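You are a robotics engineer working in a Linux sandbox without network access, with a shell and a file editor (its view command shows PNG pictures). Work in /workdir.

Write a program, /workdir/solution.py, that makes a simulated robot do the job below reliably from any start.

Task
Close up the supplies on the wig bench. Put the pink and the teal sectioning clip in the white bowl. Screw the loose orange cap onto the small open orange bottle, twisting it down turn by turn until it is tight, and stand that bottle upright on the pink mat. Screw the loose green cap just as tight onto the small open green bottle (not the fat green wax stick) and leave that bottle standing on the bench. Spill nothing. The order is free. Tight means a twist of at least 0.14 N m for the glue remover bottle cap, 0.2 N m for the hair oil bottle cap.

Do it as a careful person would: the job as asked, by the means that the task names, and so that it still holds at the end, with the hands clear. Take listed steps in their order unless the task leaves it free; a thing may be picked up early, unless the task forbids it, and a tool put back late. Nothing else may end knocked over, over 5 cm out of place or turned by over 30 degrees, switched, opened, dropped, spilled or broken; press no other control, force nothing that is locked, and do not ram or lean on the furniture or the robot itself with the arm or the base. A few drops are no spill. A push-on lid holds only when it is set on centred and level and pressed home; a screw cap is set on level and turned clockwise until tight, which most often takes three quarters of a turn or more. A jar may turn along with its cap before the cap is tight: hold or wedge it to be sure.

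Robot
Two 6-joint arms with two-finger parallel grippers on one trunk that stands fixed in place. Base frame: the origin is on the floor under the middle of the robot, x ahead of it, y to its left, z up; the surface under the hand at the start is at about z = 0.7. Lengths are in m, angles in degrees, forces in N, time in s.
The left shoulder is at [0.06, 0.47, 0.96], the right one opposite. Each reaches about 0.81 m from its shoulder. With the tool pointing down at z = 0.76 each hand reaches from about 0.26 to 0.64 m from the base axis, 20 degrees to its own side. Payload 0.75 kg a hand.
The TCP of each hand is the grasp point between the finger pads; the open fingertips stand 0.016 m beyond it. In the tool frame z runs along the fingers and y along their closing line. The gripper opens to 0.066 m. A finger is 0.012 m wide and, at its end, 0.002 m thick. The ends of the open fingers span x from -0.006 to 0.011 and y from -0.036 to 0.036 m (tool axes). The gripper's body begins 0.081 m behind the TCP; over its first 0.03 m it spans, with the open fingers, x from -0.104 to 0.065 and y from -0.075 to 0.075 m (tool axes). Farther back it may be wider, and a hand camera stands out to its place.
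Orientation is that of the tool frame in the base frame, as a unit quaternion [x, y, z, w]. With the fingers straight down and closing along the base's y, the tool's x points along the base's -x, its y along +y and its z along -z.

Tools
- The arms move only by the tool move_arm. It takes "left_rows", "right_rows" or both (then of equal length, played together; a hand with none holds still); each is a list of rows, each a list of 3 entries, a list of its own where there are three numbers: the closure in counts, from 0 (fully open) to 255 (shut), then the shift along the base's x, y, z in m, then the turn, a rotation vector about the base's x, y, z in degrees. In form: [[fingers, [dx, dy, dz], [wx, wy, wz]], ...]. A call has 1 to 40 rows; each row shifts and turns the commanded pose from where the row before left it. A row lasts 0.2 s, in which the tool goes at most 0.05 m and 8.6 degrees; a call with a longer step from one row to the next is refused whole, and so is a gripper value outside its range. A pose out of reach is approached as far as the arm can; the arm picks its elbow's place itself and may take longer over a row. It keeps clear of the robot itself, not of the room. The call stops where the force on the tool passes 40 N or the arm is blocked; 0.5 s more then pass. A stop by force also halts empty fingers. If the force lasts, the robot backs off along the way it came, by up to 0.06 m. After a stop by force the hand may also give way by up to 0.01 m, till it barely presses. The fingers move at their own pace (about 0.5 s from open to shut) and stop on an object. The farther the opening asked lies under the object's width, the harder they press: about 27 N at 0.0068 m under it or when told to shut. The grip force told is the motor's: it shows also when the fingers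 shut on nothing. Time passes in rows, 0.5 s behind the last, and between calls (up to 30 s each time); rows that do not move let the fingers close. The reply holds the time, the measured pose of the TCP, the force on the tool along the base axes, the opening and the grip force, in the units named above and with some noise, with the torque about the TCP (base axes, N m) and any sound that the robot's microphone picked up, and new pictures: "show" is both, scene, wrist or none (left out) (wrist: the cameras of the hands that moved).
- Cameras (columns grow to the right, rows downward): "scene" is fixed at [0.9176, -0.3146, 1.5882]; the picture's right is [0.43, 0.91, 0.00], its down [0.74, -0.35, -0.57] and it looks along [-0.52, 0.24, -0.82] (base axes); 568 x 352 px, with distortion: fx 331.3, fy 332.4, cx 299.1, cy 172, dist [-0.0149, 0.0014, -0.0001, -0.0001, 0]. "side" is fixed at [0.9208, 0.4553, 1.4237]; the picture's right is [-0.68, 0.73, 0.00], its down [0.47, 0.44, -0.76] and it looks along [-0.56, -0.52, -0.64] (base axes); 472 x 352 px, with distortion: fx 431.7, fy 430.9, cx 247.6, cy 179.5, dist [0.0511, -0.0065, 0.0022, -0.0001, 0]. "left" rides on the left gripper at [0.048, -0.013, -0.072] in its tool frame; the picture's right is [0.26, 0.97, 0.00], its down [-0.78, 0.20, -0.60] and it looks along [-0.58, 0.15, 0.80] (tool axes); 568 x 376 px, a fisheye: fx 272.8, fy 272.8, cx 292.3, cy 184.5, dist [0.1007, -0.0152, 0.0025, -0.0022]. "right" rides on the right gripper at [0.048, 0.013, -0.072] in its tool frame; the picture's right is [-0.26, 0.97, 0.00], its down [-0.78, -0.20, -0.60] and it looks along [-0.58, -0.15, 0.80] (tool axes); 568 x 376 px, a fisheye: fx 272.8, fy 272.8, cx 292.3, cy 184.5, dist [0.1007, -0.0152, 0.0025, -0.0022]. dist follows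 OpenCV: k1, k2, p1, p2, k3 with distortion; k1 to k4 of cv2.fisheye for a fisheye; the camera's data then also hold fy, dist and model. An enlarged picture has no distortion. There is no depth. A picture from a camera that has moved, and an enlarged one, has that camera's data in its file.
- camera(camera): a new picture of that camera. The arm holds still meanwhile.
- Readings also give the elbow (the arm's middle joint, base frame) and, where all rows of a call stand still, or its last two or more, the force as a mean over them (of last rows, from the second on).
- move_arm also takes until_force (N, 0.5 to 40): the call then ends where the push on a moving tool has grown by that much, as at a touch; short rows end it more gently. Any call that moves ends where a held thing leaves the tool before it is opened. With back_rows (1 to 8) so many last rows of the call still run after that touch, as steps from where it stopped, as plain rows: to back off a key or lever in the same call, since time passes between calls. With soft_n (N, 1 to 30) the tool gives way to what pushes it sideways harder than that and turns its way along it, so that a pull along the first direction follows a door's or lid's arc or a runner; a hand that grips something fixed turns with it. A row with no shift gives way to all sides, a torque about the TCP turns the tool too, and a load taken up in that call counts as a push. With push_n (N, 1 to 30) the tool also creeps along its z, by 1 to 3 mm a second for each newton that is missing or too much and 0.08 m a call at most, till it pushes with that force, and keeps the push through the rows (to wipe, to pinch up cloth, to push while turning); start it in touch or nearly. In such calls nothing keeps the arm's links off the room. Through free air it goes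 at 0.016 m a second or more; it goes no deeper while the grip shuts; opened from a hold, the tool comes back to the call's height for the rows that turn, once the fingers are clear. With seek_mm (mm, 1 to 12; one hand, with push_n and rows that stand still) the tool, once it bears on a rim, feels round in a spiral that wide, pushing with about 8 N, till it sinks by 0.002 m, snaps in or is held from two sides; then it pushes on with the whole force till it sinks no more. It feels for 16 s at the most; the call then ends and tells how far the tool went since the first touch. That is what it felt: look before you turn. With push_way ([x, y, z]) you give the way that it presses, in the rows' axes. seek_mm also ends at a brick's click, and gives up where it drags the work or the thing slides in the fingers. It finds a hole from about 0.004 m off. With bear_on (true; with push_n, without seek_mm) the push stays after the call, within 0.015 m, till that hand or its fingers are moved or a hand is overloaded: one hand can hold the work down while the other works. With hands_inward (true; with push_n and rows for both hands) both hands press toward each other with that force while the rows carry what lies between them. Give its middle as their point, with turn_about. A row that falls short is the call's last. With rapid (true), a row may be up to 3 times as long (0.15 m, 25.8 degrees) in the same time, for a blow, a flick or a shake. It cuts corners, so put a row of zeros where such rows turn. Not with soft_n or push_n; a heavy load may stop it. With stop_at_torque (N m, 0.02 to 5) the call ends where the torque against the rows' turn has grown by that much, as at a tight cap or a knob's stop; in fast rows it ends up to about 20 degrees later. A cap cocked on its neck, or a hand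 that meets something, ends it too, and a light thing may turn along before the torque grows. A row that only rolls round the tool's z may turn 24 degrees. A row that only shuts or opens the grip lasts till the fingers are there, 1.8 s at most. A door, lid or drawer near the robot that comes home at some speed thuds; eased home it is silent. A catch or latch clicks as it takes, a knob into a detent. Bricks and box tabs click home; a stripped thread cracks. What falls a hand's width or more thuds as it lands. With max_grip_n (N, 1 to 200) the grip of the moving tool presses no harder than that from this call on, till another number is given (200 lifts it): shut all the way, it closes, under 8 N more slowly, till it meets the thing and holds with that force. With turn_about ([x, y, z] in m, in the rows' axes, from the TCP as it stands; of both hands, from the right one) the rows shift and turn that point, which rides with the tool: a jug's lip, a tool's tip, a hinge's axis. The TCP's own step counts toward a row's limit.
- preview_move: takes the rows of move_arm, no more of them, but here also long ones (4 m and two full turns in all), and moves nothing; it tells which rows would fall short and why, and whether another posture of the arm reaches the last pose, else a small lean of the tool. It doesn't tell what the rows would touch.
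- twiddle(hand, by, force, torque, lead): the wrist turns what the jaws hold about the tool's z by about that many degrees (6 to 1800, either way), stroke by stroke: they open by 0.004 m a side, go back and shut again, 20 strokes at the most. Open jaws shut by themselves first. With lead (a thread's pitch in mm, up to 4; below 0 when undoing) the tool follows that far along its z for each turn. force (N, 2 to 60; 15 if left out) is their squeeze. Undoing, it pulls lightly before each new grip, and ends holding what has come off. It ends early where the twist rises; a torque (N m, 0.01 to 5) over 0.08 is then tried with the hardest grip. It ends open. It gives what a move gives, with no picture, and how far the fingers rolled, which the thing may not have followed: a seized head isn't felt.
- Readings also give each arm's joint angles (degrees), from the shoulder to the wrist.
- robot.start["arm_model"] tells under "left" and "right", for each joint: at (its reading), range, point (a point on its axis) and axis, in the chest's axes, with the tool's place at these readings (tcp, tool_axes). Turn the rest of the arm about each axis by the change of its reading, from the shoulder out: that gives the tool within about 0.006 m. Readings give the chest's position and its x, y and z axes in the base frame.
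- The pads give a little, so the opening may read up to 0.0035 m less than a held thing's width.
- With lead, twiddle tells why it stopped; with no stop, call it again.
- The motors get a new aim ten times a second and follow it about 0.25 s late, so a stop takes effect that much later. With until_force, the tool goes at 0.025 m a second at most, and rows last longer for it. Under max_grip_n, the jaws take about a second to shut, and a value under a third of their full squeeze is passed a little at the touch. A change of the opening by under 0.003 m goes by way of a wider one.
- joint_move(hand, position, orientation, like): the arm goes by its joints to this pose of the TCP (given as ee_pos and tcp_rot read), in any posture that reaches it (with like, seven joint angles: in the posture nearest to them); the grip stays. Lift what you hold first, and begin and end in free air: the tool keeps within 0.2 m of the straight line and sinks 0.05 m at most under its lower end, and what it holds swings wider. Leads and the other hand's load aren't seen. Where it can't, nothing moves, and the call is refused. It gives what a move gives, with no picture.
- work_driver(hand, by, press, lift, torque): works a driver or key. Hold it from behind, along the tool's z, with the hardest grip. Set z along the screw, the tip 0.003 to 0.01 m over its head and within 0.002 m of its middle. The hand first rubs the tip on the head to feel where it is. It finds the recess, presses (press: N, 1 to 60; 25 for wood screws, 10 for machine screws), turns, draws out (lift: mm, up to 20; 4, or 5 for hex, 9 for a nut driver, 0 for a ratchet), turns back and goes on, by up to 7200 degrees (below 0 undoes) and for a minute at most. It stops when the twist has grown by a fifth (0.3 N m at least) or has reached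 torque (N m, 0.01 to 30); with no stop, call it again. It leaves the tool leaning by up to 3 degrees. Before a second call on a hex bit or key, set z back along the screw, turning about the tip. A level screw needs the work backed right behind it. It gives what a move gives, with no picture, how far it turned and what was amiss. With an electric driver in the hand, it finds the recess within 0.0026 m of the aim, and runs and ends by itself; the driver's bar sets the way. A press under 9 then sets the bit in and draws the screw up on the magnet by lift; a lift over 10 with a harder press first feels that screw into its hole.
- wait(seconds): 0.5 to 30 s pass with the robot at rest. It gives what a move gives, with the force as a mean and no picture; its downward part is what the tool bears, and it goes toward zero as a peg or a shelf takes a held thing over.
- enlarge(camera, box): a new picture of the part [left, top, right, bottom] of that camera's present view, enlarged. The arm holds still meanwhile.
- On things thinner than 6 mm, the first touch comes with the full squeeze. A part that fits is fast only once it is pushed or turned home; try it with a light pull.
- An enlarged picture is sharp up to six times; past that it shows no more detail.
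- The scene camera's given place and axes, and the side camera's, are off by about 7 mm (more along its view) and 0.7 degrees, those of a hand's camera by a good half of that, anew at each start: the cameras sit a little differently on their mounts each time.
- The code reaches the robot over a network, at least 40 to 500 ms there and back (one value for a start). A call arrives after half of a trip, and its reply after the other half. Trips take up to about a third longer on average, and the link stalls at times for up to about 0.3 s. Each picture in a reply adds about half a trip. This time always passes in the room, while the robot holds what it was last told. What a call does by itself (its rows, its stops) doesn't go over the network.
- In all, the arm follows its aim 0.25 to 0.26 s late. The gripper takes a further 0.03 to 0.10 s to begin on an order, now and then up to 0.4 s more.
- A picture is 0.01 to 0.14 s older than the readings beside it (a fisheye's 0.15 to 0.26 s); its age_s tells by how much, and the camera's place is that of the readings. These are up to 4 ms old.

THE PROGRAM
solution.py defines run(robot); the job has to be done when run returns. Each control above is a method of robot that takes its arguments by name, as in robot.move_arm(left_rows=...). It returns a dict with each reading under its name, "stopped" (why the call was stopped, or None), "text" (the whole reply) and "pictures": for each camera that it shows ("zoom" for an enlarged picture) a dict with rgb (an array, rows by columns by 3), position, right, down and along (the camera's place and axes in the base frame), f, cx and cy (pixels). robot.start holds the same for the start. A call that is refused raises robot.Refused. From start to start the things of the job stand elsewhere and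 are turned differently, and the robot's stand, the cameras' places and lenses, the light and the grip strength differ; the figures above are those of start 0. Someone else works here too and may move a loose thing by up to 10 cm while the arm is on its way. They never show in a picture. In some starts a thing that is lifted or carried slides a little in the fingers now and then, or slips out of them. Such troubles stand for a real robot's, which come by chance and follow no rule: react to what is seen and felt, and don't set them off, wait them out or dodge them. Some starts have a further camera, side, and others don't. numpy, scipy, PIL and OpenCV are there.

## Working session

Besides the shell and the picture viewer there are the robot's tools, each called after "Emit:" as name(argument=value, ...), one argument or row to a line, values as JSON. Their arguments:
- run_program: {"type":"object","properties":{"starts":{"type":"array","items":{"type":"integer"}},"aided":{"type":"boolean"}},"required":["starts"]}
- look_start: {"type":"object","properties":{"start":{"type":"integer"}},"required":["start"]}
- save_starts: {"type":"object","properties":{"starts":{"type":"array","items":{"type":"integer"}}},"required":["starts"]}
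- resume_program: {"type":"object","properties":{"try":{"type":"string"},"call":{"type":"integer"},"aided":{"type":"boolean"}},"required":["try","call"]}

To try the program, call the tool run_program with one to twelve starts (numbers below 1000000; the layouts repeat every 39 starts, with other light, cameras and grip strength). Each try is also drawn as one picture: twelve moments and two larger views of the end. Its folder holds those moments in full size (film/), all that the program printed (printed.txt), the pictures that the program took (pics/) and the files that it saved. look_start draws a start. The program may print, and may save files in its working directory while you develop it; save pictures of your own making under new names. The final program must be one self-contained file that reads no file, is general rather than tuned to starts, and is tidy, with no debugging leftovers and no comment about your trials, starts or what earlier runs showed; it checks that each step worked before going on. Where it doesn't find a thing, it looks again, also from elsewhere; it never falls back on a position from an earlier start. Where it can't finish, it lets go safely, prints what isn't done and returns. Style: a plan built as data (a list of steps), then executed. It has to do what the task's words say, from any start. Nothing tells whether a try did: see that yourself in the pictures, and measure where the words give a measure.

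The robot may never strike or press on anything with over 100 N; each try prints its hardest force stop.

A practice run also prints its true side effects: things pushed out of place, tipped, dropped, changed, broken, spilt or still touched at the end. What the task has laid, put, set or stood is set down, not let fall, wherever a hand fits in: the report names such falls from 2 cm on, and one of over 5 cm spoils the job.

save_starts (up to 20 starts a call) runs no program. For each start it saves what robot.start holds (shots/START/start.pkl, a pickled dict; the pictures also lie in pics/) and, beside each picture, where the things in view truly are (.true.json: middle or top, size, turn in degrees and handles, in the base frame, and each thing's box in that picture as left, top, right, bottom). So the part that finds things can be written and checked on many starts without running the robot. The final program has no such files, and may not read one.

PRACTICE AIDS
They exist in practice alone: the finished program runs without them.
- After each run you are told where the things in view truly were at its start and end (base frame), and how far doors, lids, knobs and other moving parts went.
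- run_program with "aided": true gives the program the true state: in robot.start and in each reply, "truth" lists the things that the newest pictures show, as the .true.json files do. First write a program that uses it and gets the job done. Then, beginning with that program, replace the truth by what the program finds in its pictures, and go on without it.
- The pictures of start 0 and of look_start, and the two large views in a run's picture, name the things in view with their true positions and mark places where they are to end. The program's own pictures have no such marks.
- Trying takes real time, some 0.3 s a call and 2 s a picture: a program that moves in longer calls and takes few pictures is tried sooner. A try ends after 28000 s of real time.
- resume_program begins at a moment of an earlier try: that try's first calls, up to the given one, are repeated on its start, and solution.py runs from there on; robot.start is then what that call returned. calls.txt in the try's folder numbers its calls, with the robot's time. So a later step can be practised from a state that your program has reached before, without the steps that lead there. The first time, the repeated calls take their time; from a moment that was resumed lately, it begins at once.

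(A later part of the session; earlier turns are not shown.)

Emit:
run_program(
  starts=[161,163,164,165,166,167,168,170,172,173,174,176],
)

```text
start 161: the program ran to its end; ended at 703 s after 622 calls; force stops 0; side effects: none; picture: runs/035_start161/film.png
truly, at the start (base frame, m): sectioning clip middle [0.4, 0.327, 0.705], turned 37.0 degrees; tint bowl middle [0.256, 0.002, 0.729], turned 128.0 degrees; sectioning clip middle [0.312, -0.226, 0.705], turned -174.0 degrees; glue remover bottle middle [0.544, 0.261, 0.746], turned -50.0 degrees; heat mat top [0.63, -0.12, 0.703], turned 82.0 degrees; hair oil bottle middle [0.483, 0.053, 0.746], turned -62.0 degrees; teal clip jaw middle [0.313, -0.226, 0.712], turned to -0.0 degrees (shut 0.0, open 28.0); pink clip jaw middle [0.4, 0.327, 0.712], turned to -0.0 degrees (shut 0.0, open 28.0); hot comb cord middle [0.44, -0.315, 0.718]; wax stick cap middle [0.66, 0.33, 0.806], turned -78.0 degrees; black clip jaw middle [0.519, 0.359, 0.712], turned to -0.0 degrees (shut 0.0, open 28.0); hot comb dial middle [0.504, -0.326, 0.733], turned to 0.0 degrees (shut 0.0, open 240.0); sectioning clip middle [0.519, 0.359, 0.705], turned -1.0 degrees; electric hot comb middle [0.509, -0.344, 0.716], turned -90.0 degrees; green hair wax stick middle [0.66, 0.33, 0.758], turned -78.0 degrees; silicone heat mat middle [0.63, -0.12, 0.701], turned 82.0 degrees
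truly, at the end (base frame, m): sectioning clip middle [0.25, 0.014, 0.734], turned -14.0 degrees; tint bowl middle [0.255, 0.002, 0.729], turned 127.0 degrees; sectioning clip middle [0.26, -0.009, 0.734], turned 167.0 degrees; glue remover bottle middle [0.63, -0.118, 0.749], turned -56.0 degrees; heat mat top [0.63, -0.12, 0.703], turned 82.0 degrees; hair oil bottle middle [0.432, 0.016, 0.746], turned -65.0 degrees; hot comb cord middle [0.439, -0.314, 0.717]; hot comb dial middle [0.504, -0.326, 0.733], turned to 0.0 degrees (shut 0.0, open 240.0); electric hot comb middle [0.509, -0.344, 0.716], turned -90.0 degrees; black clip jaw middle [0.519, 0.359, 0.712], turned to -0.0 degrees (shut 0.0, open 28.0); sectioning clip middle [0.519, 0.359, 0.705], turned -1.0 degrees; wax stick cap middle [0.66, 0.33, 0.806], turned -78.0 degrees; green hair wax stick middle [0.66, 0.33, 0.758], turned -78.0 degrees; tint brush middle [0.483, 0.575, 0.703], turned -87.0 degrees; hot comb plug middle [0.55, -0.6, 0.742], turned -90.0 degrees; hair oil bottle cap middle [0.432, 0.016, 0.789], turned -2.0 degrees
truly, parts that move: teal clip jaw turns from 0 (shut) to 28 (open) degrees: -0 at the start, -0 to -0 on the way, -0 at the end; pink clip jaw turns from 0 (shut) to 28 (open) degrees: -0 at the start, -0 to -0 on the way, -0 at the end; black clip jaw turns from 0 (shut) to 28 (open) degrees: -0 at the start, -0 to -0 on the way, -0 at the end; hot comb dial turns from 0 (shut) to 240 (open) degrees: 0 at the start, 0 to 0 on the way, 0 at the end; green wax stick twist base turns from 0 (shut) to 540 (open) degrees: -0 at the start, -0 to -0 on the way, -0 at the end; dryer switch slides from 0 (shut) to 12 (open) mm: 0 at the start, 0 to 0 on the way, 0 at the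 end; tweezers arm turns from 0 (shut) to 6 (open) degrees: -0 at the start, -0 to -0 on the way, -0 at the end
Done: put the pink clip in the bowl.
Done: put the teal clip in the bowl.
Done: screw the orange cap tight.
Done: stand the orange bottle on the mat.
Done: screw the green cap tight.
Done: leave the green bottle standing near its place.
Twist measured on the orange cap: 0.21 N m.
Twist measured on the green cap: 0.28 N m.

start 163: the program ran to its end; ended at 995 s after 655 calls; force stops 0; side effects: none; picture: runs/035_start163/film.png
truly, at the start (base frame, m): sectioning clip middle [0.377, 0.21, 0.705], turned 161.0 degrees; tint bowl middle [0.284, 0.064, 0.729], turned 115.0 degrees; sectioning clip middle [0.518, -0.018, 0.705], turned -82.0 degrees; glue remover bottle middle [0.33, 0.322, 0.746], turned -165.0 degrees; heat mat top [0.672, 0.219, 0.703], turned 127.0 degrees; hair oil bottle middle [0.484, 0.185, 0.746], turned -68.0 degrees; wax stick cap middle [0.375, 0.559, 0.806], turned -33.0 degrees; pink clip jaw middle [0.377, 0.21, 0.712], turned to -0.0 degrees (shut 0.0, open 28.0); glue remover bottle cap middle [0.431, 0.403, 0.708], turned -45.0 degrees; green hair wax stick middle [0.375, 0.559, 0.758], turned -33.0 degrees; black clip jaw middle [0.254, 0.479, 0.712], turned to -0.0 degrees (shut 0.0, open 28.0); teal clip jaw middle [0.518, -0.018, 0.712], turned to -0.0 degrees (shut 0.0, open 28.0); sectioning clip middle [0.254, 0.48, 0.705], turned 44.0 degrees; hair oil bottle cap middle [0.481, 0.339, 0.708], turned -45.0 degrees; green wax stick twist base middle [0.375, 0.559, 0.706], turned to -0.0 degrees (shut 0.0, open 540.0); spray trigger middle [0.439, 0.712, 0.847], turned to -0.0 degrees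 (shut 0.0, open 22.0)
truly, at the end (base frame, m): sectioning clip middle [0.296, 0.08, 0.733], turned -63.0 degrees; tint bowl middle [0.291, 0.07, 0.729], turned 111.0 degrees; sectioning clip middle [0.273, 0.072, 0.735], turned -62.0 degrees; glue remover bottle middle [0.676, 0.177, 0.749], turned 152.0 degrees; heat mat top [0.672, 0.219, 0.703], turned 127.0 degrees; hair oil bottle middle [0.472, 0.044, 0.746], turned -76.0 degrees; wax stick cap middle [0.375, 0.559, 0.806], turned -33.0 degrees; green hair wax stick middle [0.375, 0.559, 0.758], turned -33.0 degrees; black clip jaw middle [0.254, 0.479, 0.712], turned to -0.0 degrees (shut 0.0, open 28.0); sectioning clip middle [0.254, 0.48, 0.705], turned 44.0 degrees; green wax stick twist base middle [0.375, 0.559, 0.706], turned to -0.0 degrees (shut 0.0, open 540.0); spray trigger middle [0.439, 0.712, 0.847], turned to -0.0 degrees (shut 0.0, open 22.0); hair oil bottle cap middle [0.472, 0.044, 0.789], turned 9.0 degrees; pink clip jaw middle [0.295, 0.077, 0.739], turned to -0.0 degrees (shut 0.0, open 28.0); teal clip jaw middle [0.275, 0.069, 0.741], turned to -0.0 degrees (shut 0.0, open 28.0); glue remover bottle cap middle [0.676, 0.177, 0.791], turned 52.0 degrees
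truly, parts that move: pink clip jaw turns from 0 (shut) to 28 (open) degrees: -0 at the start, -0 to -0 on the way, -0 at the end; black clip jaw turns from 0 (shut) to 28 (open) degrees: -0 at the start, -0 to -0 on the way, -0 at the end; teal clip jaw turns from 0 (shut) to 28 (open) degrees: -0 at the start, -0 to -0 on the way, -0 at the end; green wax stick twist base turns from 0 (shut) to 540 (open) degrees: -0 at the start, -0 to -0 on the way, -0 at the end; spray trigger turns from 0 (shut) to 22 (open) degrees: -0 at the start, -0 to -0 on the way, -0 at the end; hot comb dial turns from 0 (shut) to 240 (open) degrees: 0 at the start, 0 to 0 on the way, 0 at the end; dryer switch slides from 0 (shut) to 12 (open) mm: 0 at the start, 0 to 0 on the way, 0 at the end; tweezers arm turns from 0 (shut) to 6 (open) degrees: -0 at the start, -0 to -0 on the way, -0 at the end
Done: put the pink clip in the bowl.
Done: put the teal clip in the bowl.
Done: screw the orange cap tight.
Done: stand the orange bottle on the mat.
Done: screw the green cap tight.
Done: leave the green bottle standing near its place.
Twist measured on the orange cap: 0.22 N m.
Twist measured on the green cap: 0.33 N m.

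start 164: the program ran to its end; ended at 1277 s after 820 calls; force stops 0; side effects: none; picture: runs/035_start164/film.png
truly, at the start (base frame, m): sectioning clip middle [0.433, -0.202, 0.705], turned 6.0 degrees; tint bowl middle [0.315, -0.406, 0.729], turned 154.0 degrees; sectioning clip middle [0.293, -0.586, 0.705], turned -171.0 degrees; glue remover bottle middle [0.603, -0.177, 0.746], turned -116.0 degrees; heat mat top [0.68, -0.57, 0.703], turned 82.0 degrees; hair oil bottle middle [0.525, -0.4, 0.746], turned 143.0 degrees; pink clip jaw middle [0.432, -0.203, 0.712], turned to -0.0 degrees (shut 0.0, open 28.0); sectioning clip middle [0.569, -0.09, 0.705], turned -1.0 degrees; black clip jaw middle [0.568, -0.09, 0.712], turned to -0.0 degrees (shut 0.0, open 28.0); tint brush middle [0.533, 0.125, 0.703], turned -87.0 degrees; teal clip jaw middle [0.294, -0.586, 0.712], turned to -0.0 degrees (shut 0.0, open 28.0); sponge middle [0.615, 0.15, 0.716]
truly, at the end (base frame, m): sectioning clip middle [0.304, -0.4, 0.734], turned 16.0 degrees; tint bowl middle [0.314, -0.407, 0.729], turned 153.0 degrees; sectioning clip middle [0.324, -0.415, 0.734], turned -164.0 degrees; glue remover bottle middle [0.68, -0.538, 0.749], turned -151.0 degrees; heat mat top [0.68, -0.57, 0.703], turned 82.0 degrees; hair oil bottle middle [0.529, -0.386, 0.746], turned 145.0 degrees; hair oil bottle cap middle [0.529, -0.386, 0.789], turned 35.0 degrees; teal clip jaw middle [0.322, -0.415, 0.74], turned to -0.0 degrees (shut 0.0, open 28.0); pink clip jaw middle [0.306, -0.399, 0.74], turned to -0.0 degrees (shut 0.0, open 28.0); kitchen scale tare button middle [0.514, 0.595, 0.799], slid to -0.0 (shut 0.0, open 0.002); lid middle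 [0.7, 0.37, 0.828], turned -90.0 degrees; clay mask jar middle [0.7, 0.37, 0.805], turned -90.0 degrees; dial middle [0.71, 0.51, 0.828], turned to 0.0 degrees (shut 0.0, open 355.0); glue remover bottle cap middle [0.68, -0.538, 0.791], turned 10.0 degrees; kitchen timer middle [0.71, 0.51, 0.797], turned -90.0 degrees; sponge middle [0.615, 0.15, 0.716]
truly, parts that move: pink clip jaw turns from 0 (shut) to 28 (open) degrees: -0 at the start, -0 to 0.1 on the way, -0 at the end; black clip jaw turns from 0 (shut) to 28 (open) degrees: -0 at the start, -0 to -0 on the way, -0 at the end; teal clip jaw turns from 0 (shut) to 28 (open) degrees: -0 at the start, -0 to -0 on the way, -0 at the end; dial turns from 0 (shut) to 355 (open) degrees: 0 at the start, 0 to 0 on the way, 0 at the end; kitchen scale tare button slides from 0 (shut) to 2 (open) mm: -0 at the start, -0 to -0 on the way, -0 at the end; green wax stick twist base turns from 0 (shut) to 540 (open) degrees: -0 at the start, -0 to -0 on the way, -0 at the end; hot comb dial turns from 0 (shut) to 240 (open) degrees: 0 at the start, 0 to 0 on the way, 0 at the end; spray trigger turns from 0 (shut) to 22 (open) degrees: -0 at the start, -0 to -0 on the way, -0 at the end
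Trying to screw the orange cap tight: the orange cap does not sink onto the neck.
Done: put the pink clip in the bowl.
Done: put the teal clip in the bowl.
Done: screw the orange cap tight.
Done: stand the orange bottle on the mat.
Done: screw the green cap tight.
Done: leave the green bottle standing near its place.
Twist measured on the orange cap: 0.23 N m.
Twist measured on the green cap: 0.33 N m.

start 165: the program ran to its end; ended at 752 s after 628 calls; force stops 0; side effects: none; picture: runs/035_start165/film.png
truly, at the start (base frame, m): sectioning clip middle [0.283, 0.209, 0.705], turned -40.0 degrees; tint bowl middle [0.273, 0.025, 0.729], turned 39.0 degrees; sectioning clip middle [0.41, -0.198, 0.705], turned 112.0 degrees; glue remover bottle middle [0.531, 0.246, 0.746], turned 140.0 degrees; heat mat top [0.63, -0.12, 0.703], turned 82.0 degrees; hair oil bottle middle [0.451, 0.085, 0.746], turned -129.0 degrees; wax stick cap middle [0.66, 0.33, 0.806], turned -78.0 degrees; black clip jaw middle [0.518, 0.36, 0.712], turned to -0.0 degrees (shut 0.0, open 28.0); sectioning clip middle [0.519, 0.36, 0.705], turned -1.0 degrees; teal clip jaw middle [0.41, -0.198, 0.712], turned to -0.0 degrees (shut 0.0, open 28.0); green hair wax stick middle [0.66, 0.33, 0.758], turned -78.0 degrees; pink clip jaw middle [0.283, 0.209, 0.712], turned to -0.0 degrees (shut 0.0, open 28.0); glue remover bottle cap middle [0.59, 0.18, 0.708], turned -90.0 degrees; hot comb cord middle [0.547, -0.192, 0.725]; tint brush middle [0.483, 0.575, 0.703], turned -87.0 degrees; green wax stick twist base middle [0.66, 0.33, 0.706], turned to -0.0 degrees (shut 0.0, open 540.0)
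truly, at the end (base frame, m): sectioning clip middle [0.277, 0.044, 0.733], turned -33.0 degrees; tint bowl middle [0.277, 0.033, 0.729], turned 37.0 degrees; sectioning clip middle [0.263, 0.027, 0.734], turned -32.0 degrees; glue remover bottle middle [0.638, -0.205, 0.749], turned 68.0 degrees; heat mat top [0.63, -0.12, 0.703], turned 82.0 degrees; hair oil bottle middle [0.401, -0.003, 0.746], turned -137.0 degrees; hot comb dial middle [0.5, -0.325, 0.732], turned to 0.0 degrees (shut 0.0, open 240.0); electric hot comb middle [0.506, -0.343, 0.716], turned -90.0 degrees; black clip jaw middle [0.518, 0.36, 0.712], turned to -0.0 degrees (shut 0.0, open 28.0); sectioning clip middle [0.519, 0.36, 0.705], turned -1.0 degrees; wax stick cap middle [0.66, 0.33, 0.806], turned -78.0 degrees; glue remover bottle cap middle [0.638, -0.205, 0.791], turned -83.0 degrees; hot comb cord middle [0.547, -0.192, 0.725]; tint brush middle [0.483, 0.575, 0.703], turned -87.0 degrees; green hair wax stick middle [0.66, 0.33, 0.758], turned -78.0 degrees; hot comb plug middle [0.55, -0.6, 0.742], turned -90.0 degrees
truly, parts that move: black clip jaw turns from 0 (shut) to 28 (open) degrees: -0 at the start, -0 to -0 on the way, -0 at the end; teal clip jaw turns from 0 (shut) to 28 (open) degrees: -0 at the start, -0 to -0 on the way, -0 at the end; pink clip jaw turns from 0 (shut) to 28 (open) degrees: -0 at the start, -0 to -0 on the way, -0 at the end; green wax stick twist base turns from 0 (shut) to 540 (open) degrees: -0 at the start, -0 to -0 on the way, -0 at the end; hot comb dial turns from 0 (shut) to 240 (open) degrees: 0 at the start, 0 to 0 on the way, 0 at the end; dryer switch slides from 0 (shut) to 12 (open) mm: 0 at the start, 0 to 0 on the way, 0 at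 the end; tweezers arm turns from 0 (shut) to 6 (open) degrees: -0 at the start, -0 to -0 on the way, -0 at the end
Done: put the pink clip in the bowl.
Done: put the teal clip in the bowl.
Done: screw the orange cap tight.
Done: stand the orange bottle on the mat.
Done: screw the green cap tight.
Done: leave the green bottle standing near its place.
Twist measured on the orange cap: 0.28 N m.
Twist measured on the green cap: 0.28 N m.

start 166: the program ran to its end; ended at 784 s after 679 calls; force stops 0; side effects: none; picture: runs/035_start166/film.png
truly, at the start (base frame, m): sectioning clip middle [0.263, 0.226, 0.705], turned 25.0 degrees; tint bowl middle [0.326, 0.011, 0.729], turned -101.0 degrees; sectioning clip middle [0.359, -0.276, 0.705], turned -139.0 degrees; glue remover bottle middle [0.533, 0.218, 0.746], turned 21.0 degrees; heat mat top [0.63, -0.12, 0.703], turned 82.0 degrees; hair oil bottle middle [0.462, 0.037, 0.746], turned 100.0 degrees; pink clip jaw middle [0.262, 0.225, 0.712], turned to -0.0 degrees (shut 0.0, open 28.0); teal clip jaw middle [0.359, -0.276, 0.712], turned to -0.0 degrees (shut 0.0, open 28.0)
truly, at the end (base frame, m): sectioning clip middle [0.346, 0.007, 0.735], turned -138.0 degrees; tint bowl middle [0.327, 0.012, 0.729], turned -101.0 degrees; sectioning clip middle [0.325, 0.026, 0.734], turned -136.0 degrees; glue remover bottle middle [0.587, -0.143, 0.749], turned -98.0 degrees; heat mat top [0.63, -0.12, 0.703], turned 82.0 degrees; hair oil bottle middle [0.478, 0.04, 0.746], turned 89.0 degrees; hot comb dial middle [0.5, -0.325, 0.732], turned to 0.0 degrees (shut 0.0, open 240.0); electric hot comb middle [0.507, -0.343, 0.716], turned -90.0 degrees; black clip jaw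 middle [0.518, 0.36, 0.712], turned to -0.0 degrees (shut 0.0, open 28.0); sectioning clip middle [0.519, 0.36, 0.705], turned -1.0 degrees; wax stick cap middle [0.66, 0.33, 0.806], turned -78.0 degrees; tint brush middle [0.483, 0.575, 0.703], turned -87.0 degrees; glue remover bottle cap middle [0.587, -0.143, 0.791], turned -105.0 degrees; hot comb cord middle [0.55, -0.193, 0.726]; green hair wax stick middle [0.66, 0.33, 0.758], turned -78.0 degrees; hair oil bottle cap middle [0.478, 0.04, 0.789], turned 61.0 degrees
truly, parts that move: pink clip jaw turns from 0 (shut) to 28 (open) degrees: -0 at the start, -0 to -0 on the way, -0 at the end; teal clip jaw turns from 0 (shut) to 28 (open) degrees: -0 at the start, -0 to -0 on the way, -0 at the end; black clip jaw turns from 0 (shut) to 28 (open) degrees: -0 at the start, -0 to -0 on the way, -0 at the end; hot comb dial turns from 0 (shut) to 240 (open) degrees: 0 at the start, 0 to 0 on the way, 0 at the end; dryer switch slides from 0 (shut) to 12 (open) mm: 0 at the start, 0 to 0 on the way, 0 at the end; green wax stick twist base turns from 0 (shut) to 540 (open) degrees: -0 at the start, -0 to -0 on the way, -0 at the end; tweezers arm turns from 0 (shut) to 6 (open) degrees: -0 at the start, -0 to -0 on the way, -0 at the end
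Trying to put the pink clip in the bowl: the pink clip does not show where it should be.
Done: put the pink clip in the bowl.
Done: put the teal clip in the bowl.
Done: screw the orange cap tight.
Done: stand the orange bottle on the mat.
Done: screw the green cap tight.
Done: leave the green bottle standing near its place.
Twist measured on the orange cap: 0.22 N m.
Twist measured on the green cap: 0.29 N m.

start 167: the program ran to its end; ended at 963 s after 872 calls; force stops 2, the hardest at 40 N; side effects: none; picture: runs/035_start167/film.png
truly, at the start (base frame, m): sectioning clip middle [0.339, 0.124, 0.705], turned -171.0 degrees; tint bowl middle [0.299, 0.004, 0.729], turned 178.0 degrees; sectioning clip middle [0.276, -0.172, 0.705], turned -77.0 degrees; glue remover bottle middle [0.476, 0.144, 0.746], turned -146.0 degrees; heat mat top [0.63, -0.12, 0.703], turned 82.0 degrees; hair oil bottle middle [0.509, 0.072, 0.746], turned -104.0 degrees; teal clip jaw middle [0.276, -0.172, 0.712], turned to -0.0 degrees (shut 0.0, open 28.0); pink clip jaw middle [0.34, 0.124, 0.712], turned to -0.0 degrees (shut 0.0, open 28.0); hot comb cord middle [0.485, -0.221, 0.716]; hot comb dial middle [0.501, -0.325, 0.732], turned to 0.0 degrees (shut 0.0, open 240.0); electric hot comb middle [0.507, -0.343, 0.716], turned -90.0 degrees; silicone heat mat middle [0.63, -0.12, 0.701], turned 82.0 degrees; hair oil bottle cap middle [0.58, 0.1, 0.708], turned -90.0 degrees; glue remover bottle cap middle [0.59, 0.18, 0.708], turned -90.0 degrees; black clip jaw middle [0.518, 0.36, 0.712], turned to -0.0 degrees (shut 0.0, open 28.0); sectioning clip middle [0.519, 0.36, 0.705], turned -1.0 degrees
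truly, at the end (base frame, m): sectioning clip middle [0.311, 0.002, 0.734], turned 118.0 degrees; tint bowl middle [0.299, 0.004, 0.729], turned 178.0 degrees; sectioning clip middle [0.288, 0.006, 0.733], turned -61.0 degrees; glue remover bottle middle [0.631, -0.121, 0.749], turned 168.0 degrees; heat mat top [0.63, -0.12, 0.703], turned 82.0 degrees; hair oil bottle middle [0.476, 0.063, 0.746], turned -163.0 degrees; hot comb dial middle [0.501, -0.325, 0.732], turned to 0.0 degrees (shut 0.0, open 240.0); electric hot comb middle [0.507, -0.343, 0.716], turned -90.0 degrees; black clip jaw middle [0.518, 0.36, 0.712], turned to -0.0 degrees (shut 0.0, open 28.0); sectioning clip middle [0.519, 0.36, 0.705], turned -1.0 degrees; wax stick cap middle [0.66, 0.33, 0.806], turned -78.0 degrees; hot comb cord middle [0.485, -0.221, 0.716]; tint brush middle [0.483, 0.575, 0.703], turned -87.0 degrees; green hair wax stick middle [0.66, 0.33, 0.758], turned -78.0 degrees; hair oil bottle cap middle [0.476, 0.063, 0.789], turned 28.0 degrees; hot comb plug middle [0.55, -0.6, 0.742], turned -90.0 degrees
truly, parts that move: teal clip jaw turns from 0 (shut) to 28 (open) degrees: -0 at the start, -0 to -0 on the way, -0 at the end; pink clip jaw turns from 0 (shut) to 28 (open) degrees: -0 at the start, -0 to -0 on the way, -0 at the end; hot comb dial turns from 0 (shut) to 240 (open) degrees: 0 at the start, 0 to 0 on the way, 0 at the end; black clip jaw turns from 0 (shut) to 28 (open) degrees: -0 at the start, -0 to -0 on the way, -0 at the end; dryer switch slides from 0 (shut) to 12 (open) mm: 0 at the start, 0 to 0 on the way, 0 at the end; green wax stick twist base turns from 0 (shut) to 540 (open) degrees: -0 at the start, -0 to -0 on the way, -0 at the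 end; tweezers arm turns from 0 (shut) to 6 (open) degrees: -0 at the start, -0 to -0 on the way, -0 at the end
Trying to screw the green cap tight: the left arm stopped in row 1 (left hand): the force on the tool passed its limit at 40 N (the readings are from after the stop).
Trying to screw the green cap tight: the left arm stopped in row 7 (left hand): the force on the tool passed its limit at 40 N (the readings are from after the stop).
Done: put the pink clip in the bowl.
Done: put the teal clip in the bowl.
Done: screw the orange cap tight.
Done: stand the orange bottle on the mat.
Done: screw the green cap tight.
Done: leave the green bottle standing near its place.
Twist measured on the orange cap: 0.24 N m.
Twist measured on the green cap: 0.32 N m.

start 168: the program ran to its end; ended at 775 s after 650 calls; force stops 0; side effects: none; picture: runs/035_start168/film.png
truly, at the start (base frame, m): sectioning clip middle [0.296, 0.287, 0.705], turned -129.0 degrees; tint bowl middle [0.257, -0.01, 0.729], turned -1.0 degrees; sectioning clip middle [0.32, -0.101, 0.705], turned -4.0 degrees; glue remover bottle middle [0.444, 0.161, 0.746], turned 169.0 degrees; heat mat top [0.63, -0.12, 0.703], turned 82.0 degrees; hair oil bottle middle [0.447, -0.011, 0.746], turned 126.0 degrees; teal clip jaw middle [0.319, -0.101, 0.712], turned to -0.0 degrees (shut 0.0, open 28.0); pink clip jaw middle [0.297, 0.288, 0.712], turned to -0.0 degrees (shut 0.0, open 28.0); hot comb cord middle [0.443, -0.248, 0.72]; wax stick cap middle [0.66, 0.33, 0.806], turned -78.0 degrees; black clip jaw middle [0.519, 0.359, 0.712], turned to -0.0 degrees (shut 0.0, open 28.0); sectioning clip middle [0.519, 0.359, 0.705], turned -1.0 degrees; glue remover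 bottle cap middle [0.59, 0.18, 0.708], turned -90.0 degrees; hair oil bottle cap middle [0.58, 0.1, 0.708], turned -90.0 degrees; green hair wax stick middle [0.66, 0.33, 0.758], turned -78.0 degrees
truly, at the end (base frame, m): sectioning clip middle [0.274, -0.01, 0.733], turned 147.0 degrees; tint bowl middle [0.267, -0.011, 0.729], turned 7.0 degrees; sectioning clip middle [0.256, -0.019, 0.734], turned -22.0 degrees; glue remover bottle middle [0.624, -0.123, 0.749], turned 135.0 degrees; heat mat top [0.63, -0.12, 0.703], turned 82.0 degrees; hair oil bottle middle [0.44, 0.041, 0.746], turned 127.0 degrees; hot comb dial middle [0.5, -0.325, 0.732], turned to 0.0 degrees (shut 0.0, open 240.0); hot comb cord middle [0.443, -0.248, 0.718]; electric hot comb middle [0.507, -0.343, 0.716], turned -90.0 degrees; black clip jaw middle [0.519, 0.359, 0.712], turned to -0.0 degrees (shut 0.0, open 28.0); sectioning clip middle [0.519, 0.359, 0.705], turned -1.0 degrees; wax stick cap middle [0.66, 0.33, 0.806], turned -78.0 degrees; tint brush middle [0.483, 0.575, 0.703], turned -87.0 degrees; glue remover bottle cap middle [0.624, -0.123, 0.791], turned -71.0 degrees; green hair wax stick middle [0.66, 0.33, 0.758], turned -78.0 degrees; lace glue bottle cap middle [0.7, 0.5, 0.788], turned -95.0 degrees
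truly, parts that move: teal clip jaw turns from 0 (shut) to 28 (open) degrees: -0 at the start, -0 to 2.5 on the way, -0 at the end; pink clip jaw turns from 0 (shut) to 28 (open) degrees: -0 at the start, -0 to -0 on the way, -0 at the end; black clip jaw turns from 0 (shut) to 28 (open) degrees: -0 at the start, -0 to -0 on the way, -0 at the end; hot comb dial turns from 0 (shut) to 240 (open) degrees: 0 at the start, 0 to 0 on the way, 0 at the end; green wax stick twist base turns from 0 (shut) to 540 (open) degrees: -0 at the start, -0 to -0 on the way, -0 at the end; dryer switch slides from 0 (shut) to 12 (open) mm: 0 at the start, 0 to 0 on the way, 0 at the end; tweezers arm turns from 0 (shut) to 6 (open) degrees: -0 at the start, -0 to -0 on the way, -0 at the end
Done: put the pink clip in the bowl.
Done: put the teal clip in the bowl.
Done: screw the orange cap tight.
Done: stand the orange bottle on the mat.
Done: screw the green cap tight.
Done: leave the green bottle standing near its place.
Twist measured on the orange cap: 0.24 N m.
Twist measured on the green cap: 0.32 N m.

start 170: the program ran to its end; ended at 781 s after 690 calls; force stops 0; side effects: none; picture: runs/035_start170/film.png
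truly, at the start (base frame, m): sectioning clip middle [0.303, -0.161, 0.705], turned -165.0 degrees; tint bowl middle [0.397, -0.383, 0.729], turned 51.0 degrees; sectioning clip middle [0.286, -0.638, 0.705], turned -79.0 degrees; glue remover bottle middle [0.571, -0.207, 0.746], turned 122.0 degrees; heat mat top [0.68, -0.57, 0.703], turned 82.0 degrees; hair oil bottle middle [0.573, -0.365, 0.746], turned 67.0 degrees; pink clip jaw middle [0.303, -0.161, 0.712], turned to -0.0 degrees (shut 0.0, open 28.0); sectioning clip middle [0.569, -0.09, 0.705], turned -1.0 degrees; black clip jaw middle [0.568, -0.09, 0.712], turned to -0.0 degrees (shut 0.0, open 28.0); teal clip jaw middle [0.286, -0.638, 0.712], turned to -0.0 degrees (shut 0.0, open 28.0); tint brush middle [0.533, 0.125, 0.703], turned -87.0 degrees; hot comb cord middle [0.535, -0.671, 0.716]; sponge middle [0.615, 0.15, 0.716]
truly, at the end (base frame, m): sectioning clip middle [0.408, -0.391, 0.734], turned -164.0 degrees; tint bowl middle [0.397, -0.383, 0.729], turned 51.0 degrees; sectioning clip middle [0.383, -0.376, 0.735], turned 16.0 degrees; glue remover bottle middle [0.675, -0.575, 0.749], turned 92.0 degrees; heat mat top [0.68, -0.57, 0.703], turned 82.0 degrees; hair oil bottle middle [0.564, -0.372, 0.746], turned 59.0 degrees; teal clip jaw middle [0.386, -0.375, 0.741], turned to -0.0 degrees (shut 0.0, open 28.0); pink clip jaw middle [0.405, -0.391, 0.74], turned to -0.0 degrees (shut 0.0, open 28.0); hair oil bottle cap middle [0.564, -0.372, 0.789], turned 3.0 degrees; kitchen scale tare button middle [0.514, 0.595, 0.799], slid to -0.0 (shut 0.0, open 0.002); lid middle [0.7, 0.37, 0.828], turned -90.0 degrees; clay mask jar middle [0.7, 0.37, 0.805], turned -90.0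 degrees; dial middle [0.71, 0.51, 0.828], turned to 0.0 degrees (shut 0.0, open 355.0); kitchen timer middle [0.71, 0.51, 0.797], turned -90.0 degrees; glue remover bottle cap middle [0.675, -0.575, 0.791], turned -6.0 degrees; sponge middle [0.615, 0.15, 0.716]
truly, parts that move: pink clip jaw turns from 0 (shut) to 28 (open) degrees: -0 at the start, -0 to -0 on the way, -0 at the end; black clip jaw turns from 0 (shut) to 28 (open) degrees: -0 at the start, -0 to -0 on the way, -0 at the end; teal clip jaw turns from 0 (shut) to 28 (open) degrees: -0 at the start, -0 to -0 on the way, -0 at the end; dial turns from 0 (shut) to 355 (open) degrees: 0 at the start, 0 to 0 on the way, 0 at the end; kitchen scale tare button slides from 0 (shut) to 2 (open) mm: -0 at the start, -0 to -0 on the way, -0 at the end; green wax stick twist base turns from 0 (shut) to 540 (open) degrees: -0 at the start, -0 to -0 on the way, -0 at the end; hot comb dial turns from 0 (shut) to 240 (open) degrees: 0 at the start, 0 to 0 on the way, 0 at the end; tweezers arm turns from 0 (shut) to 6 (open) degrees: -0 at the start, -0 to -0 on the way, -0 at the end
Done: put the pink clip in the bowl.
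Done: put the teal clip in the bowl.
Done: screw the orange cap tight.
Done: stand the orange bottle on the mat.
Done: screw the green cap tight.
Done: leave the green bottle standing near its place.
Twist measured on the orange cap: 0.24 N m.
Twist measured on the green cap: 0.29 N m.

start 172: the program ran to its end; ended at 876 s after 656 calls; force stops 0; side effects: none; picture: runs/035_start172/film.png
truly, at the start (base frame, m): sectioning clip middle [0.423, 0.042, 0.705], turned -121.0 degrees; tint bowl middle [0.368, -0.127, 0.729], turned -135.0 degrees; sectioning clip middle [0.229, -0.224, 0.705], turned 66.0 degrees; glue remover bottle middle [0.541, -0.153, 0.746], turned -166.0 degrees; heat mat top [0.502, -0.46, 0.703], turned 37.0 degrees; hair oil bottle middle [0.499, -0.289, 0.746], turned 11.0 degrees; hot comb cord middle [0.322, -0.43, 0.716]; teal clip jaw middle [0.229, -0.224, 0.712], turned to -0.0 degrees (shut 0.0, open 28.0); hot comb dial middle [0.267, -0.514, 0.732], turned to 0.0 degrees (shut 0.0, open 240.0); electric hot comb middle [0.258, -0.532, 0.716], turned -134.0 degrees; pink clip jaw middle [0.423, 0.043, 0.712], turned to -0.0 degrees (shut 0.0, open 28.0); silicone heat mat middle [0.502, -0.46, 0.701], turned 37.0 degrees; hair oil bottle cap middle [0.622, -0.269, 0.708], turned -135.0 degrees; dryer switch middle [0.313, -0.705, 0.732], slid to 0.0 (shut 0.0, open 0.012)
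truly, at the end (base frame, m): sectioning clip middle [0.379, -0.128, 0.733], turned 149.0 degrees; tint bowl middle [0.37, -0.129, 0.729], turned -131.0 degrees; sectioning clip middle [0.359, -0.133, 0.734], turned -35.0 degrees; glue remover bottle middle [0.499, -0.462, 0.749], turned 165.0 degrees; heat mat top [0.502, -0.46, 0.703], turned 37.0 degrees; hair oil bottle middle [0.523, -0.295, 0.746], turned 8.0 degrees; glue remover bottle cap middle [0.499, -0.462, 0.791], turned -62.0 degrees; hair oil bottle cap middle [0.523, -0.295, 0.789], turned -54.0 degrees; hot comb cord middle [0.321, -0.43, 0.716]; hot comb dial middle [0.267, -0.514, 0.732], turned to 0.0 degrees (shut 0.0, open 240.0); electric hot comb middle [0.258, -0.532, 0.716], turned -134.0 degrees; silicone heat mat middle [0.502, -0.46, 0.701], turned 37.0 degrees; teal clip jaw middle [0.362, -0.134, 0.74], turned to -0.0 degrees (shut 0.0, open 28.0); pink clip jaw middle [0.376, -0.128, 0.739], turned to -0.0 degrees (shut 0.0, open 28.0); edge brush middle [0.644, -0.51, 0.708], turned -125.0 degrees; dryer switch middle [0.313, -0.705, 0.732], slid to 0.0 (shut 0.0, open 0.012)
truly, parts that move: teal clip jaw turns from 0 (shut) to 28 (open) degrees: -0 at the start, -0 to -0 on the way, -0 at the end; hot comb dial turns from 0 (shut) to 240 (open) degrees: 0 at the start, 0 to 0 on the way, 0 at the end; pink clip jaw turns from 0 (shut) to 28 (open) degrees: -0 at the start, -0 to -0 on the way, -0 at the end; dryer switch slides from 0 (shut) to 12 (open) mm: 0 at the start, 0 to 0 on the way, 0 at the end; black clip jaw turns from 0 (shut) to 28 (open) degrees: -0 at the start, -0 to -0 on the way, -0 at the end; green wax stick twist base turns from 0 (shut) to 540 (open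) degrees: -0 at the start, -0 to -0 on the way, -0 at the end; tweezers arm turns from 0 (shut) to 6 (open) degrees: -0 at the start, -0 to -0 on the way, -0 at the end
Trying to put the pink clip in the bowl: the pink clip does not show where it should be.
Done: put the pink clip in the bowl.
Done: put the teal clip in the bowl.
Done: screw the orange cap tight.
Done: stand the orange bottle on the mat.
Done: screw the green cap tight.
Done: leave the green bottle standing near its place.
Twist measured on the orange cap: 0.25 N m.
Twist measured on the green cap: 0.30 N m.

start 173: the program ran to its end; ended at 801 s after 666 calls; force stops 0; side effects: none; picture: runs/035_start173/film.png
truly, at the start (base frame, m): sectioning clip middle [0.255, 0.27, 0.705], turned 180.0 degrees; tint bowl middle [0.279, 0.018, 0.729], turned -1.0 degrees; sectioning clip middle [0.323, -0.216, 0.705], turned -140.0 degrees; glue remover bottle middle [0.557, 0.225, 0.746], turned 177.0 degrees; heat mat top [0.63, -0.12, 0.703], turned 82.0 degrees; hair oil bottle middle [0.473, 0.068, 0.746], turned -102.0 degrees; pink clip jaw middle [0.256, 0.27, 0.712], turned to -0.0 degrees (shut 0.0, open 28.0); teal clip jaw middle [0.323, -0.216, 0.712], turned to -0.0 degrees (shut 0.0, open 28.0); black clip jaw middle [0.518, 0.36, 0.712], turned to -0.0 degrees (shut 0.0, open 28.0); wax stick cap middle [0.66, 0.33, 0.806], turned -78.0 degrees; sectioning clip middle [0.519, 0.36, 0.705], turned -1.0 degrees; glue remover bottle cap middle [0.59, 0.18, 0.708], turned -90.0 degrees; hair oil bottle cap middle [0.58, 0.1, 0.708], turned -90.0 degrees; green hair wax stick middle [0.66, 0.33, 0.758], turned -78.0 degrees; hot comb cord middle [0.449,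 -0.282, 0.717]
truly, at the end (base frame, m): sectioning clip middle [0.291, 0.016, 0.734], turned 119.0 degrees; tint bowl middle [0.279, 0.018, 0.729], turned -1.0 degrees; sectioning clip middle [0.269, 0.019, 0.733], turned -61.0 degrees; glue remover bottle middle [0.627, -0.123, 0.749], turned -156.0 degrees; heat mat top [0.63, -0.12, 0.703], turned 82.0 degrees; hair oil bottle middle [0.475, 0.069, 0.746], turned -101.0 degrees; hot comb dial middle [0.5, -0.325, 0.732], turned to 0.0 degrees (shut 0.0, open 240.0); hot comb cord middle [0.447, -0.282, 0.717]; electric hot comb middle [0.507, -0.343, 0.716], turned -90.0 degrees; black clip jaw middle [0.518, 0.36, 0.712], turned to -0.0 degrees (shut 0.0, open 28.0); sectioning clip middle [0.519, 0.36, 0.705], turned -1.0 degrees; wax stick cap middle [0.66, 0.33, 0.806], turned -78.0 degrees; hair oil bottle cap middle [0.475, 0.069, 0.789], turned 28.0 degrees; tint brush middle [0.483, 0.575, 0.703], turned -87.0 degrees; green hair wax stick middle [0.66, 0.33, 0.758], turned -78.0 degrees; hot comb plug middle [0.55, -0.6, 0.742], turned -90.0 degrees
truly, parts that move: pink clip jaw turns from 0 (shut) to 28 (open) degrees: -0 at the start, -0 to -0 on the way, -0 at the end; teal clip jaw turns from 0 (shut) to 28 (open) degrees: -0 at the start, -0 to -0 on the way, -0 at the end; black clip jaw turns from 0 (shut) to 28 (open) degrees: -0 at the start, -0 to -0 on the way, -0 at the end; green wax stick twist base turns from 0 (shut) to 540 (open) degrees: -0 at the start, -0 to -0 on the way, -0 at the end; hot comb dial turns from 0 (shut) to 240 (open) degrees: 0 at the start, 0 to 0 on the way, 0 at the end; dryer switch slides from 0 (shut) to 12 (open) mm: 0 at the start, 0 to 0 on the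 way, 0 at the end; tweezers arm turns from 0 (shut) to 6 (open) degrees: -0 at the start, -0 to -0 on the way, -0 at the end
Trying to screw the orange cap tight: the left hand does not come to rest round the orange cap.
Done: put the pink clip in the bowl.
Done: put the teal clip in the bowl.
Done: screw the orange cap tight.
Done: stand the orange bottle on the mat.
Done: screw the green cap tight.
Done: leave the green bottle standing near its place.
Twist measured on the orange cap: 0.23 N m.
Twist measured on the green cap: 0.31 N m.

start 174: the program ran to its end; ended at 663 s after 620 calls; force stops 0; side effects: none; picture: runs/035_start174/film.png
truly, at the start (base frame, m): sectioning clip middle [0.436, 0.193, 0.705], turned 112.0 degrees; tint bowl middle [0.27, 0.024, 0.729], turned -68.0 degrees; sectioning clip middle [0.332, -0.172, 0.705], turned 94.0 degrees; glue remover bottle middle [0.509, 0.189, 0.746], turned -131.0 degrees; heat mat top [0.63, -0.12, 0.703], turned 82.0 degrees; hair oil bottle middle [0.506, 0.069, 0.746], turned 30.0 degrees; teal clip jaw middle [0.332, -0.173, 0.712], turned to -0.0 degrees (shut 0.0, open 28.0); hot comb cord middle [0.442, -0.285, 0.717]; pink clip jaw middle [0.436, 0.193, 0.712], turned to -0.0 degrees (shut 0.0, open 28.0); hot comb dial middle [0.5, -0.325, 0.732], turned to 0.0 degrees (shut 0.0, open 240.0); electric hot comb middle [0.506, -0.343, 0.716], turned -90.0 degrees; silicone heat mat middle [0.63, -0.12, 0.701], turned 82.0 degrees; hair oil bottle cap middle [0.58, 0.1, 0.708], turned -90.0 degrees; glue remover bottle cap middle [0.59, 0.18, 0.708], turned -90.0 degrees; black clip jaw middle [0.519, 0.359, 0.712], turned to -0.0 degrees (shut 0.0, open 28.0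); sectioning clip middle [0.519, 0.359, 0.705], turned -1.0 degrees
truly, at the end (base frame, m): sectioning clip middle [0.268, 0.037, 0.734], turned -135.0 degrees; tint bowl middle [0.27, 0.024, 0.729], turned -68.0 degrees; sectioning clip middle [0.269, 0.008, 0.735], turned 44.0 degrees; glue remover bottle middle [0.624, -0.12, 0.749], turned -123.0 degrees; heat mat top [0.63, -0.12, 0.703], turned 82.0 degrees; hair oil bottle middle [0.466, 0.048, 0.746], turned 23.0 degrees; hot comb dial middle [0.5, -0.325, 0.732], turned to 0.0 degrees (shut 0.0, open 240.0); hot comb cord middle [0.442, -0.285, 0.716]; electric hot comb middle [0.506, -0.343, 0.716], turned -90.0 degrees; black clip jaw middle [0.519, 0.359, 0.712], turned to -0.0 degrees (shut 0.0, open 28.0); sectioning clip middle [0.519, 0.359, 0.705], turned -1.0 degrees; wax stick cap middle [0.66, 0.33, 0.806], turned -78.0 degrees; hair oil bottle cap middle [0.466, 0.048, 0.789], turned 5.0 degrees; tint brush middle [0.483, 0.575, 0.703], turned -87.0 degrees; green hair wax stick middle [0.66, 0.33, 0.758], turned -78.0 degrees; hot comb plug middle [0.55, -0.6, 0.742], turned -90.0 degrees
truly, parts that move: teal clip jaw turns from 0 (shut) to 28 (open) degrees: -0 at the start, -0 to -0 on the way, -0 at the end; pink clip jaw turns from 0 (shut) to 28 (open) degrees: -0 at the start, -0 to -0 on the way, -0 at the end; hot comb dial turns from 0 (shut) to 240 (open) degrees: 0 at the start, 0 to 0 on the way, 0 at the end; black clip jaw turns from 0 (shut) to 28 (open) degrees: -0 at the start, -0 to -0 on the way, -0 at the end; dryer switch slides from 0 (shut) to 12 (open) mm: 0 at the start, 0 to 0 on the way, 0 at the end; green wax stick twist base turns from 0 (shut) to 540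 (open) degrees: -0 at the start, -0 to -0 on the way, -0 at the end; tweezers arm turns from 0 (shut) to 6 (open) degrees: -0 at the start, -0 to -0 on the way, -0 at the end
Done: put the pink clip in the bowl.
Done: put the teal clip in the bowl.
Done: screw the orange cap tight.
Done: stand the orange bottle on the mat.
Done: screw the green cap tight.
Done: leave the green bottle standing near its place.
Twist measured on the orange cap: 0.24 N m.
Twist measured on the green cap: 0.34 N m.

start 176: the program ran to its end; ended at 868 s after 729 calls; force stops 0; side effects: none; picture: runs/035_start176/film.png
truly, at the start (base frame, m): sectioning clip middle [0.427, 0.272, 0.705], turned 137.0 degrees; tint bowl middle [0.252, -0.012, 0.729], turned -85.0 degrees; sectioning clip middle [0.306, -0.158, 0.705], turned -1.0 degrees; glue remover bottle middle [0.487, 0.124, 0.746], turned 95.0 degrees; heat mat top [0.63, -0.12, 0.703], turned 82.0 degrees; hair oil bottle middle [0.476, 0.04, 0.746], turned -103.0 degrees; pink clip jaw middle [0.427, 0.272, 0.712], turned to -0.0 degrees (shut 0.0, open 28.0); black clip jaw middle [0.518, 0.36, 0.712], turned to -0.0 degrees (shut 0.0, open 28.0); sectioning clip middle [0.519, 0.36, 0.705], turned -1.0 degrees; wax stick cap middle [0.66, 0.33, 0.806], turned -78.0 degrees; teal clip jaw middle [0.306, -0.157, 0.712], turned to -0.0 degrees (shut 0.0, open 28.0); glue remover bottle cap middle [0.59, 0.18, 0.708], turned -90.0 degrees; green hair wax stick middle [0.66, 0.33, 0.758], turned -78.0 degrees; hot comb cord middle [0.442, -0.254, 0.72]; hair oil bottle cap middle [0.58, 0.1, 0.708], turned -90.0 degrees; green wax stick twist base middle [0.66, 0.33, 0.706], turned to -0.0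 degrees (shut 0.0, open 540.0)
truly, at the end (base frame, m): sectioning clip middle [0.269, -0.024, 0.735], turned 87.0 degrees; tint bowl middle [0.254, -0.012, 0.729], turned -85.0 degrees; sectioning clip middle [0.256, 0.0, 0.734], turned -151.0 degrees; glue remover bottle middle [0.616, -0.122, 0.749], turned 118.0 degrees; heat mat top [0.63, -0.12, 0.703], turned 82.0 degrees; hair oil bottle middle [0.417, 0.02, 0.746], turned -111.0 degrees; hot comb dial middle [0.502, -0.325, 0.732], turned to 0.0 degrees (shut 0.0, open 240.0); hot comb cord middle [0.442, -0.254, 0.719]; black clip jaw middle [0.518, 0.36, 0.712], turned to -0.0 degrees (shut 0.0, open 28.0); electric hot comb middle [0.508, -0.343, 0.716], turned -89.0 degrees; sectioning clip middle [0.519, 0.36, 0.705], turned -1.0 degrees; wax stick cap middle [0.66, 0.33, 0.806], turned -78.0 degrees; tint brush middle [0.483, 0.575, 0.703], turned -87.0 degrees; green hair wax stick middle [0.66, 0.33, 0.758], turned -78.0 degrees; hair oil bottle cap middle [0.417, 0.02, 0.789], turned -10.0 degrees; hot comb plug middle [0.55, -0.6, 0.742], turned -90.0 degrees
truly, parts that move: pink clip jaw turns from 0 (shut) to 28 (open) degrees: -0 at the start, -0 to -0 on the way, -0 at the end; black clip jaw turns from 0 (shut) to 28 (open) degrees: -0 at the start, -0 to -0 on the way, -0 at the end; teal clip jaw turns from 0 (shut) to 28 (open) degrees: -0 at the start, -0 to -0 on the way, -0 at the end; green wax stick twist base turns from 0 (shut) to 540 (open) degrees: -0 at the start, -0 to -0 on the way, -0 at the end; hot comb dial turns from 0 (shut) to 240 (open) degrees: 0 at the start, 0 to 0 on the way, 0 at the end; dryer switch slides from 0 (shut) to 12 (open) mm: 0 at the start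, 0 to 0 on the way, 0 at the end; tweezers arm turns from 0 (shut) to 6 (open) degrees: -0 at the start, -0 to -0 on the way, -0 at the end
Trying to put the teal clip in the bowl: the right hand finds no free way.
Trying to put the teal clip in the bowl: the right hand finds no free way.
Trying to put the teal clip in the bowl: the right hand finds no free way.
Done: put the pink clip in the bowl.
Done: put the teal clip in the bowl.
Done: screw the orange cap tight.
Done: stand the orange bottle on the mat.
Done: screw the green cap tight.
Done: leave the green bottle standing near its place.
Twist measured on the orange cap: 0.26 N m.
Twist measured on the green cap: 0.30 N m.
```

```bash
cd /workdir; for s in 167; do echo == $s; grep -B16 -A3 XX runs/035_start$s/trace.txt | grep -v '  grip' | cut -c1-210; done
```

```text
== 167
540    fit (0.2581 -0.0882 0.7840 y103 t0) [6] -> [(0.2581 -0.0859 0.7805 y103 t0) 0.975] left green cap  
551    settle (0.2578 -0.0849 0.7985 y85 l0) -> None left e[ 0.2 -0.1 -1. ] 0.1 
552    fit (0.2581 -0.0859 0.7840 y103 t0) [6] -> [(0.2579 -0.0848 0.7824 y103 t0) 0.969] left green cap  
566    twists [2, 1, 2, 7, 6, 5, 4, 4, 5, 5, 6, 6, 5, 7, 0, 4, 3, 8, 3, 8, 4] w 0.0222 []
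573    settle (0.2576 -0.0838 0.8004 y85 l0) -> None left e[-0.6  1.8 -6.9] 0.4 
574    fit (0.2579 -0.0848 0.7840 y103 t0) [6] -> [(0.2584 -0.0878 0.7827 y103 t0) 0.846] left green cap  
576    settle (0.2582 -0.0868 0.8007 y85 l-0) -> None left e[ 0.4 -1.7  0.8] 0.7 
577    fit (0.2584 -0.0878 0.7840 y103 t0) [6] -> [(0.2589 -0.0899 0.7839 y103 t0) 0.78] left green cap  
591    twists [6, 3, 5, 3, 12, 9, 6, 9, 6, 7, 4, 7] w 0.0221 []
600    settle (0.2586 -0.0889 0.8019 y85 l-0) -> None left e[-1.5  2.9 -3. ] 0.8 
601    fit (0.2589 -0.0899 0.7840 y103 t0) [6] -> [(0.2588 -0.0889 0.7834 y103 t0) 0.843] left green cap  
604    !! move_arm stopped in row 1 (left hand): the force on the tool passed its limit at 40 N (the readings are from after the stop); the commanded pose is now the measured one stopped in row 1 (left hand): t
604    XX settle (0.2585 -0.0879 0.8014 y85 l-0) the left arm stopped in row 1 (left hand): the force on the tool passed its limit at 40 N (the readings are from after the stop)
604  > start_over
--
699    fit (0.4730 0.0604 0.7862 y72 t0) [6] -> [(0.4733 0.0601 0.7857 y72 t0) 0.98] left green cap  
701    uncreep left 0.5 mm elbow 31
702    settle (0.4736 0.0611 0.8392 y108 l0) 0.003 -> None left e[ 3.  -1.5  6.2] 0.6 
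703    fit (0.4733 0.0601 0.7862 y72 t0) [6] -> [(0.4742 0.0592 0.7874 y72 t0) 1] left green cap  
704    uncreep left 1.6 mm elbow 34
706    settle (0.4745 0.0602 0.8054 y108 l-0) -> None left e[0.  0.1 0.4] 0.2 
707    fit (0.4742 0.0592 0.7862 y72 t0) [6] -> [(0.4738 0.0581 0.7863 y72 t0) 0.915] left green cap  
718    settle (0.4741 0.0591 0.8043 y108 l-0) -> None left e[ 0.8 -1.5  3.6] 0.3 
719    fit (0.4738 0.0581 0.7862 y72 t0) [6] -> [(0.4745 0.0578 0.7855 y72 t0) 0.882] left green cap  
721    settle (0.4748 0.0587 0.8035 y108 l0) -> None left e[-0.2  0.9  0.2] 0.4 
722    fit (0.4745 0.0578 0.7862 y72 t0) [6] -> [(0.4741 0.0579 0.7855 y72 t0) 0.865] left green cap  
742    twists [4, 7, 0, 7, 5, 1, 4, 3, 4, 8, 7, 6, 4, 10, 9, 5, 9, 9, 11, 8, 7, 7, 4, 7, 4, 11, 19] w 0.0226 []
745    !! move_arm stopped in row 7 (left hand): the force on the tool passed its limit at 40 N (the readings are from after the stop); the commanded pose is now the measured one stopped in row 7 (left hand): t
745    XX settle (0.4744 0.0589 0.8035 y108 l0) the left arm stopped in row 7 (left hand): the force on the tool passed its limit at 40 N (the readings are from after the stop)
745  > start_over
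```

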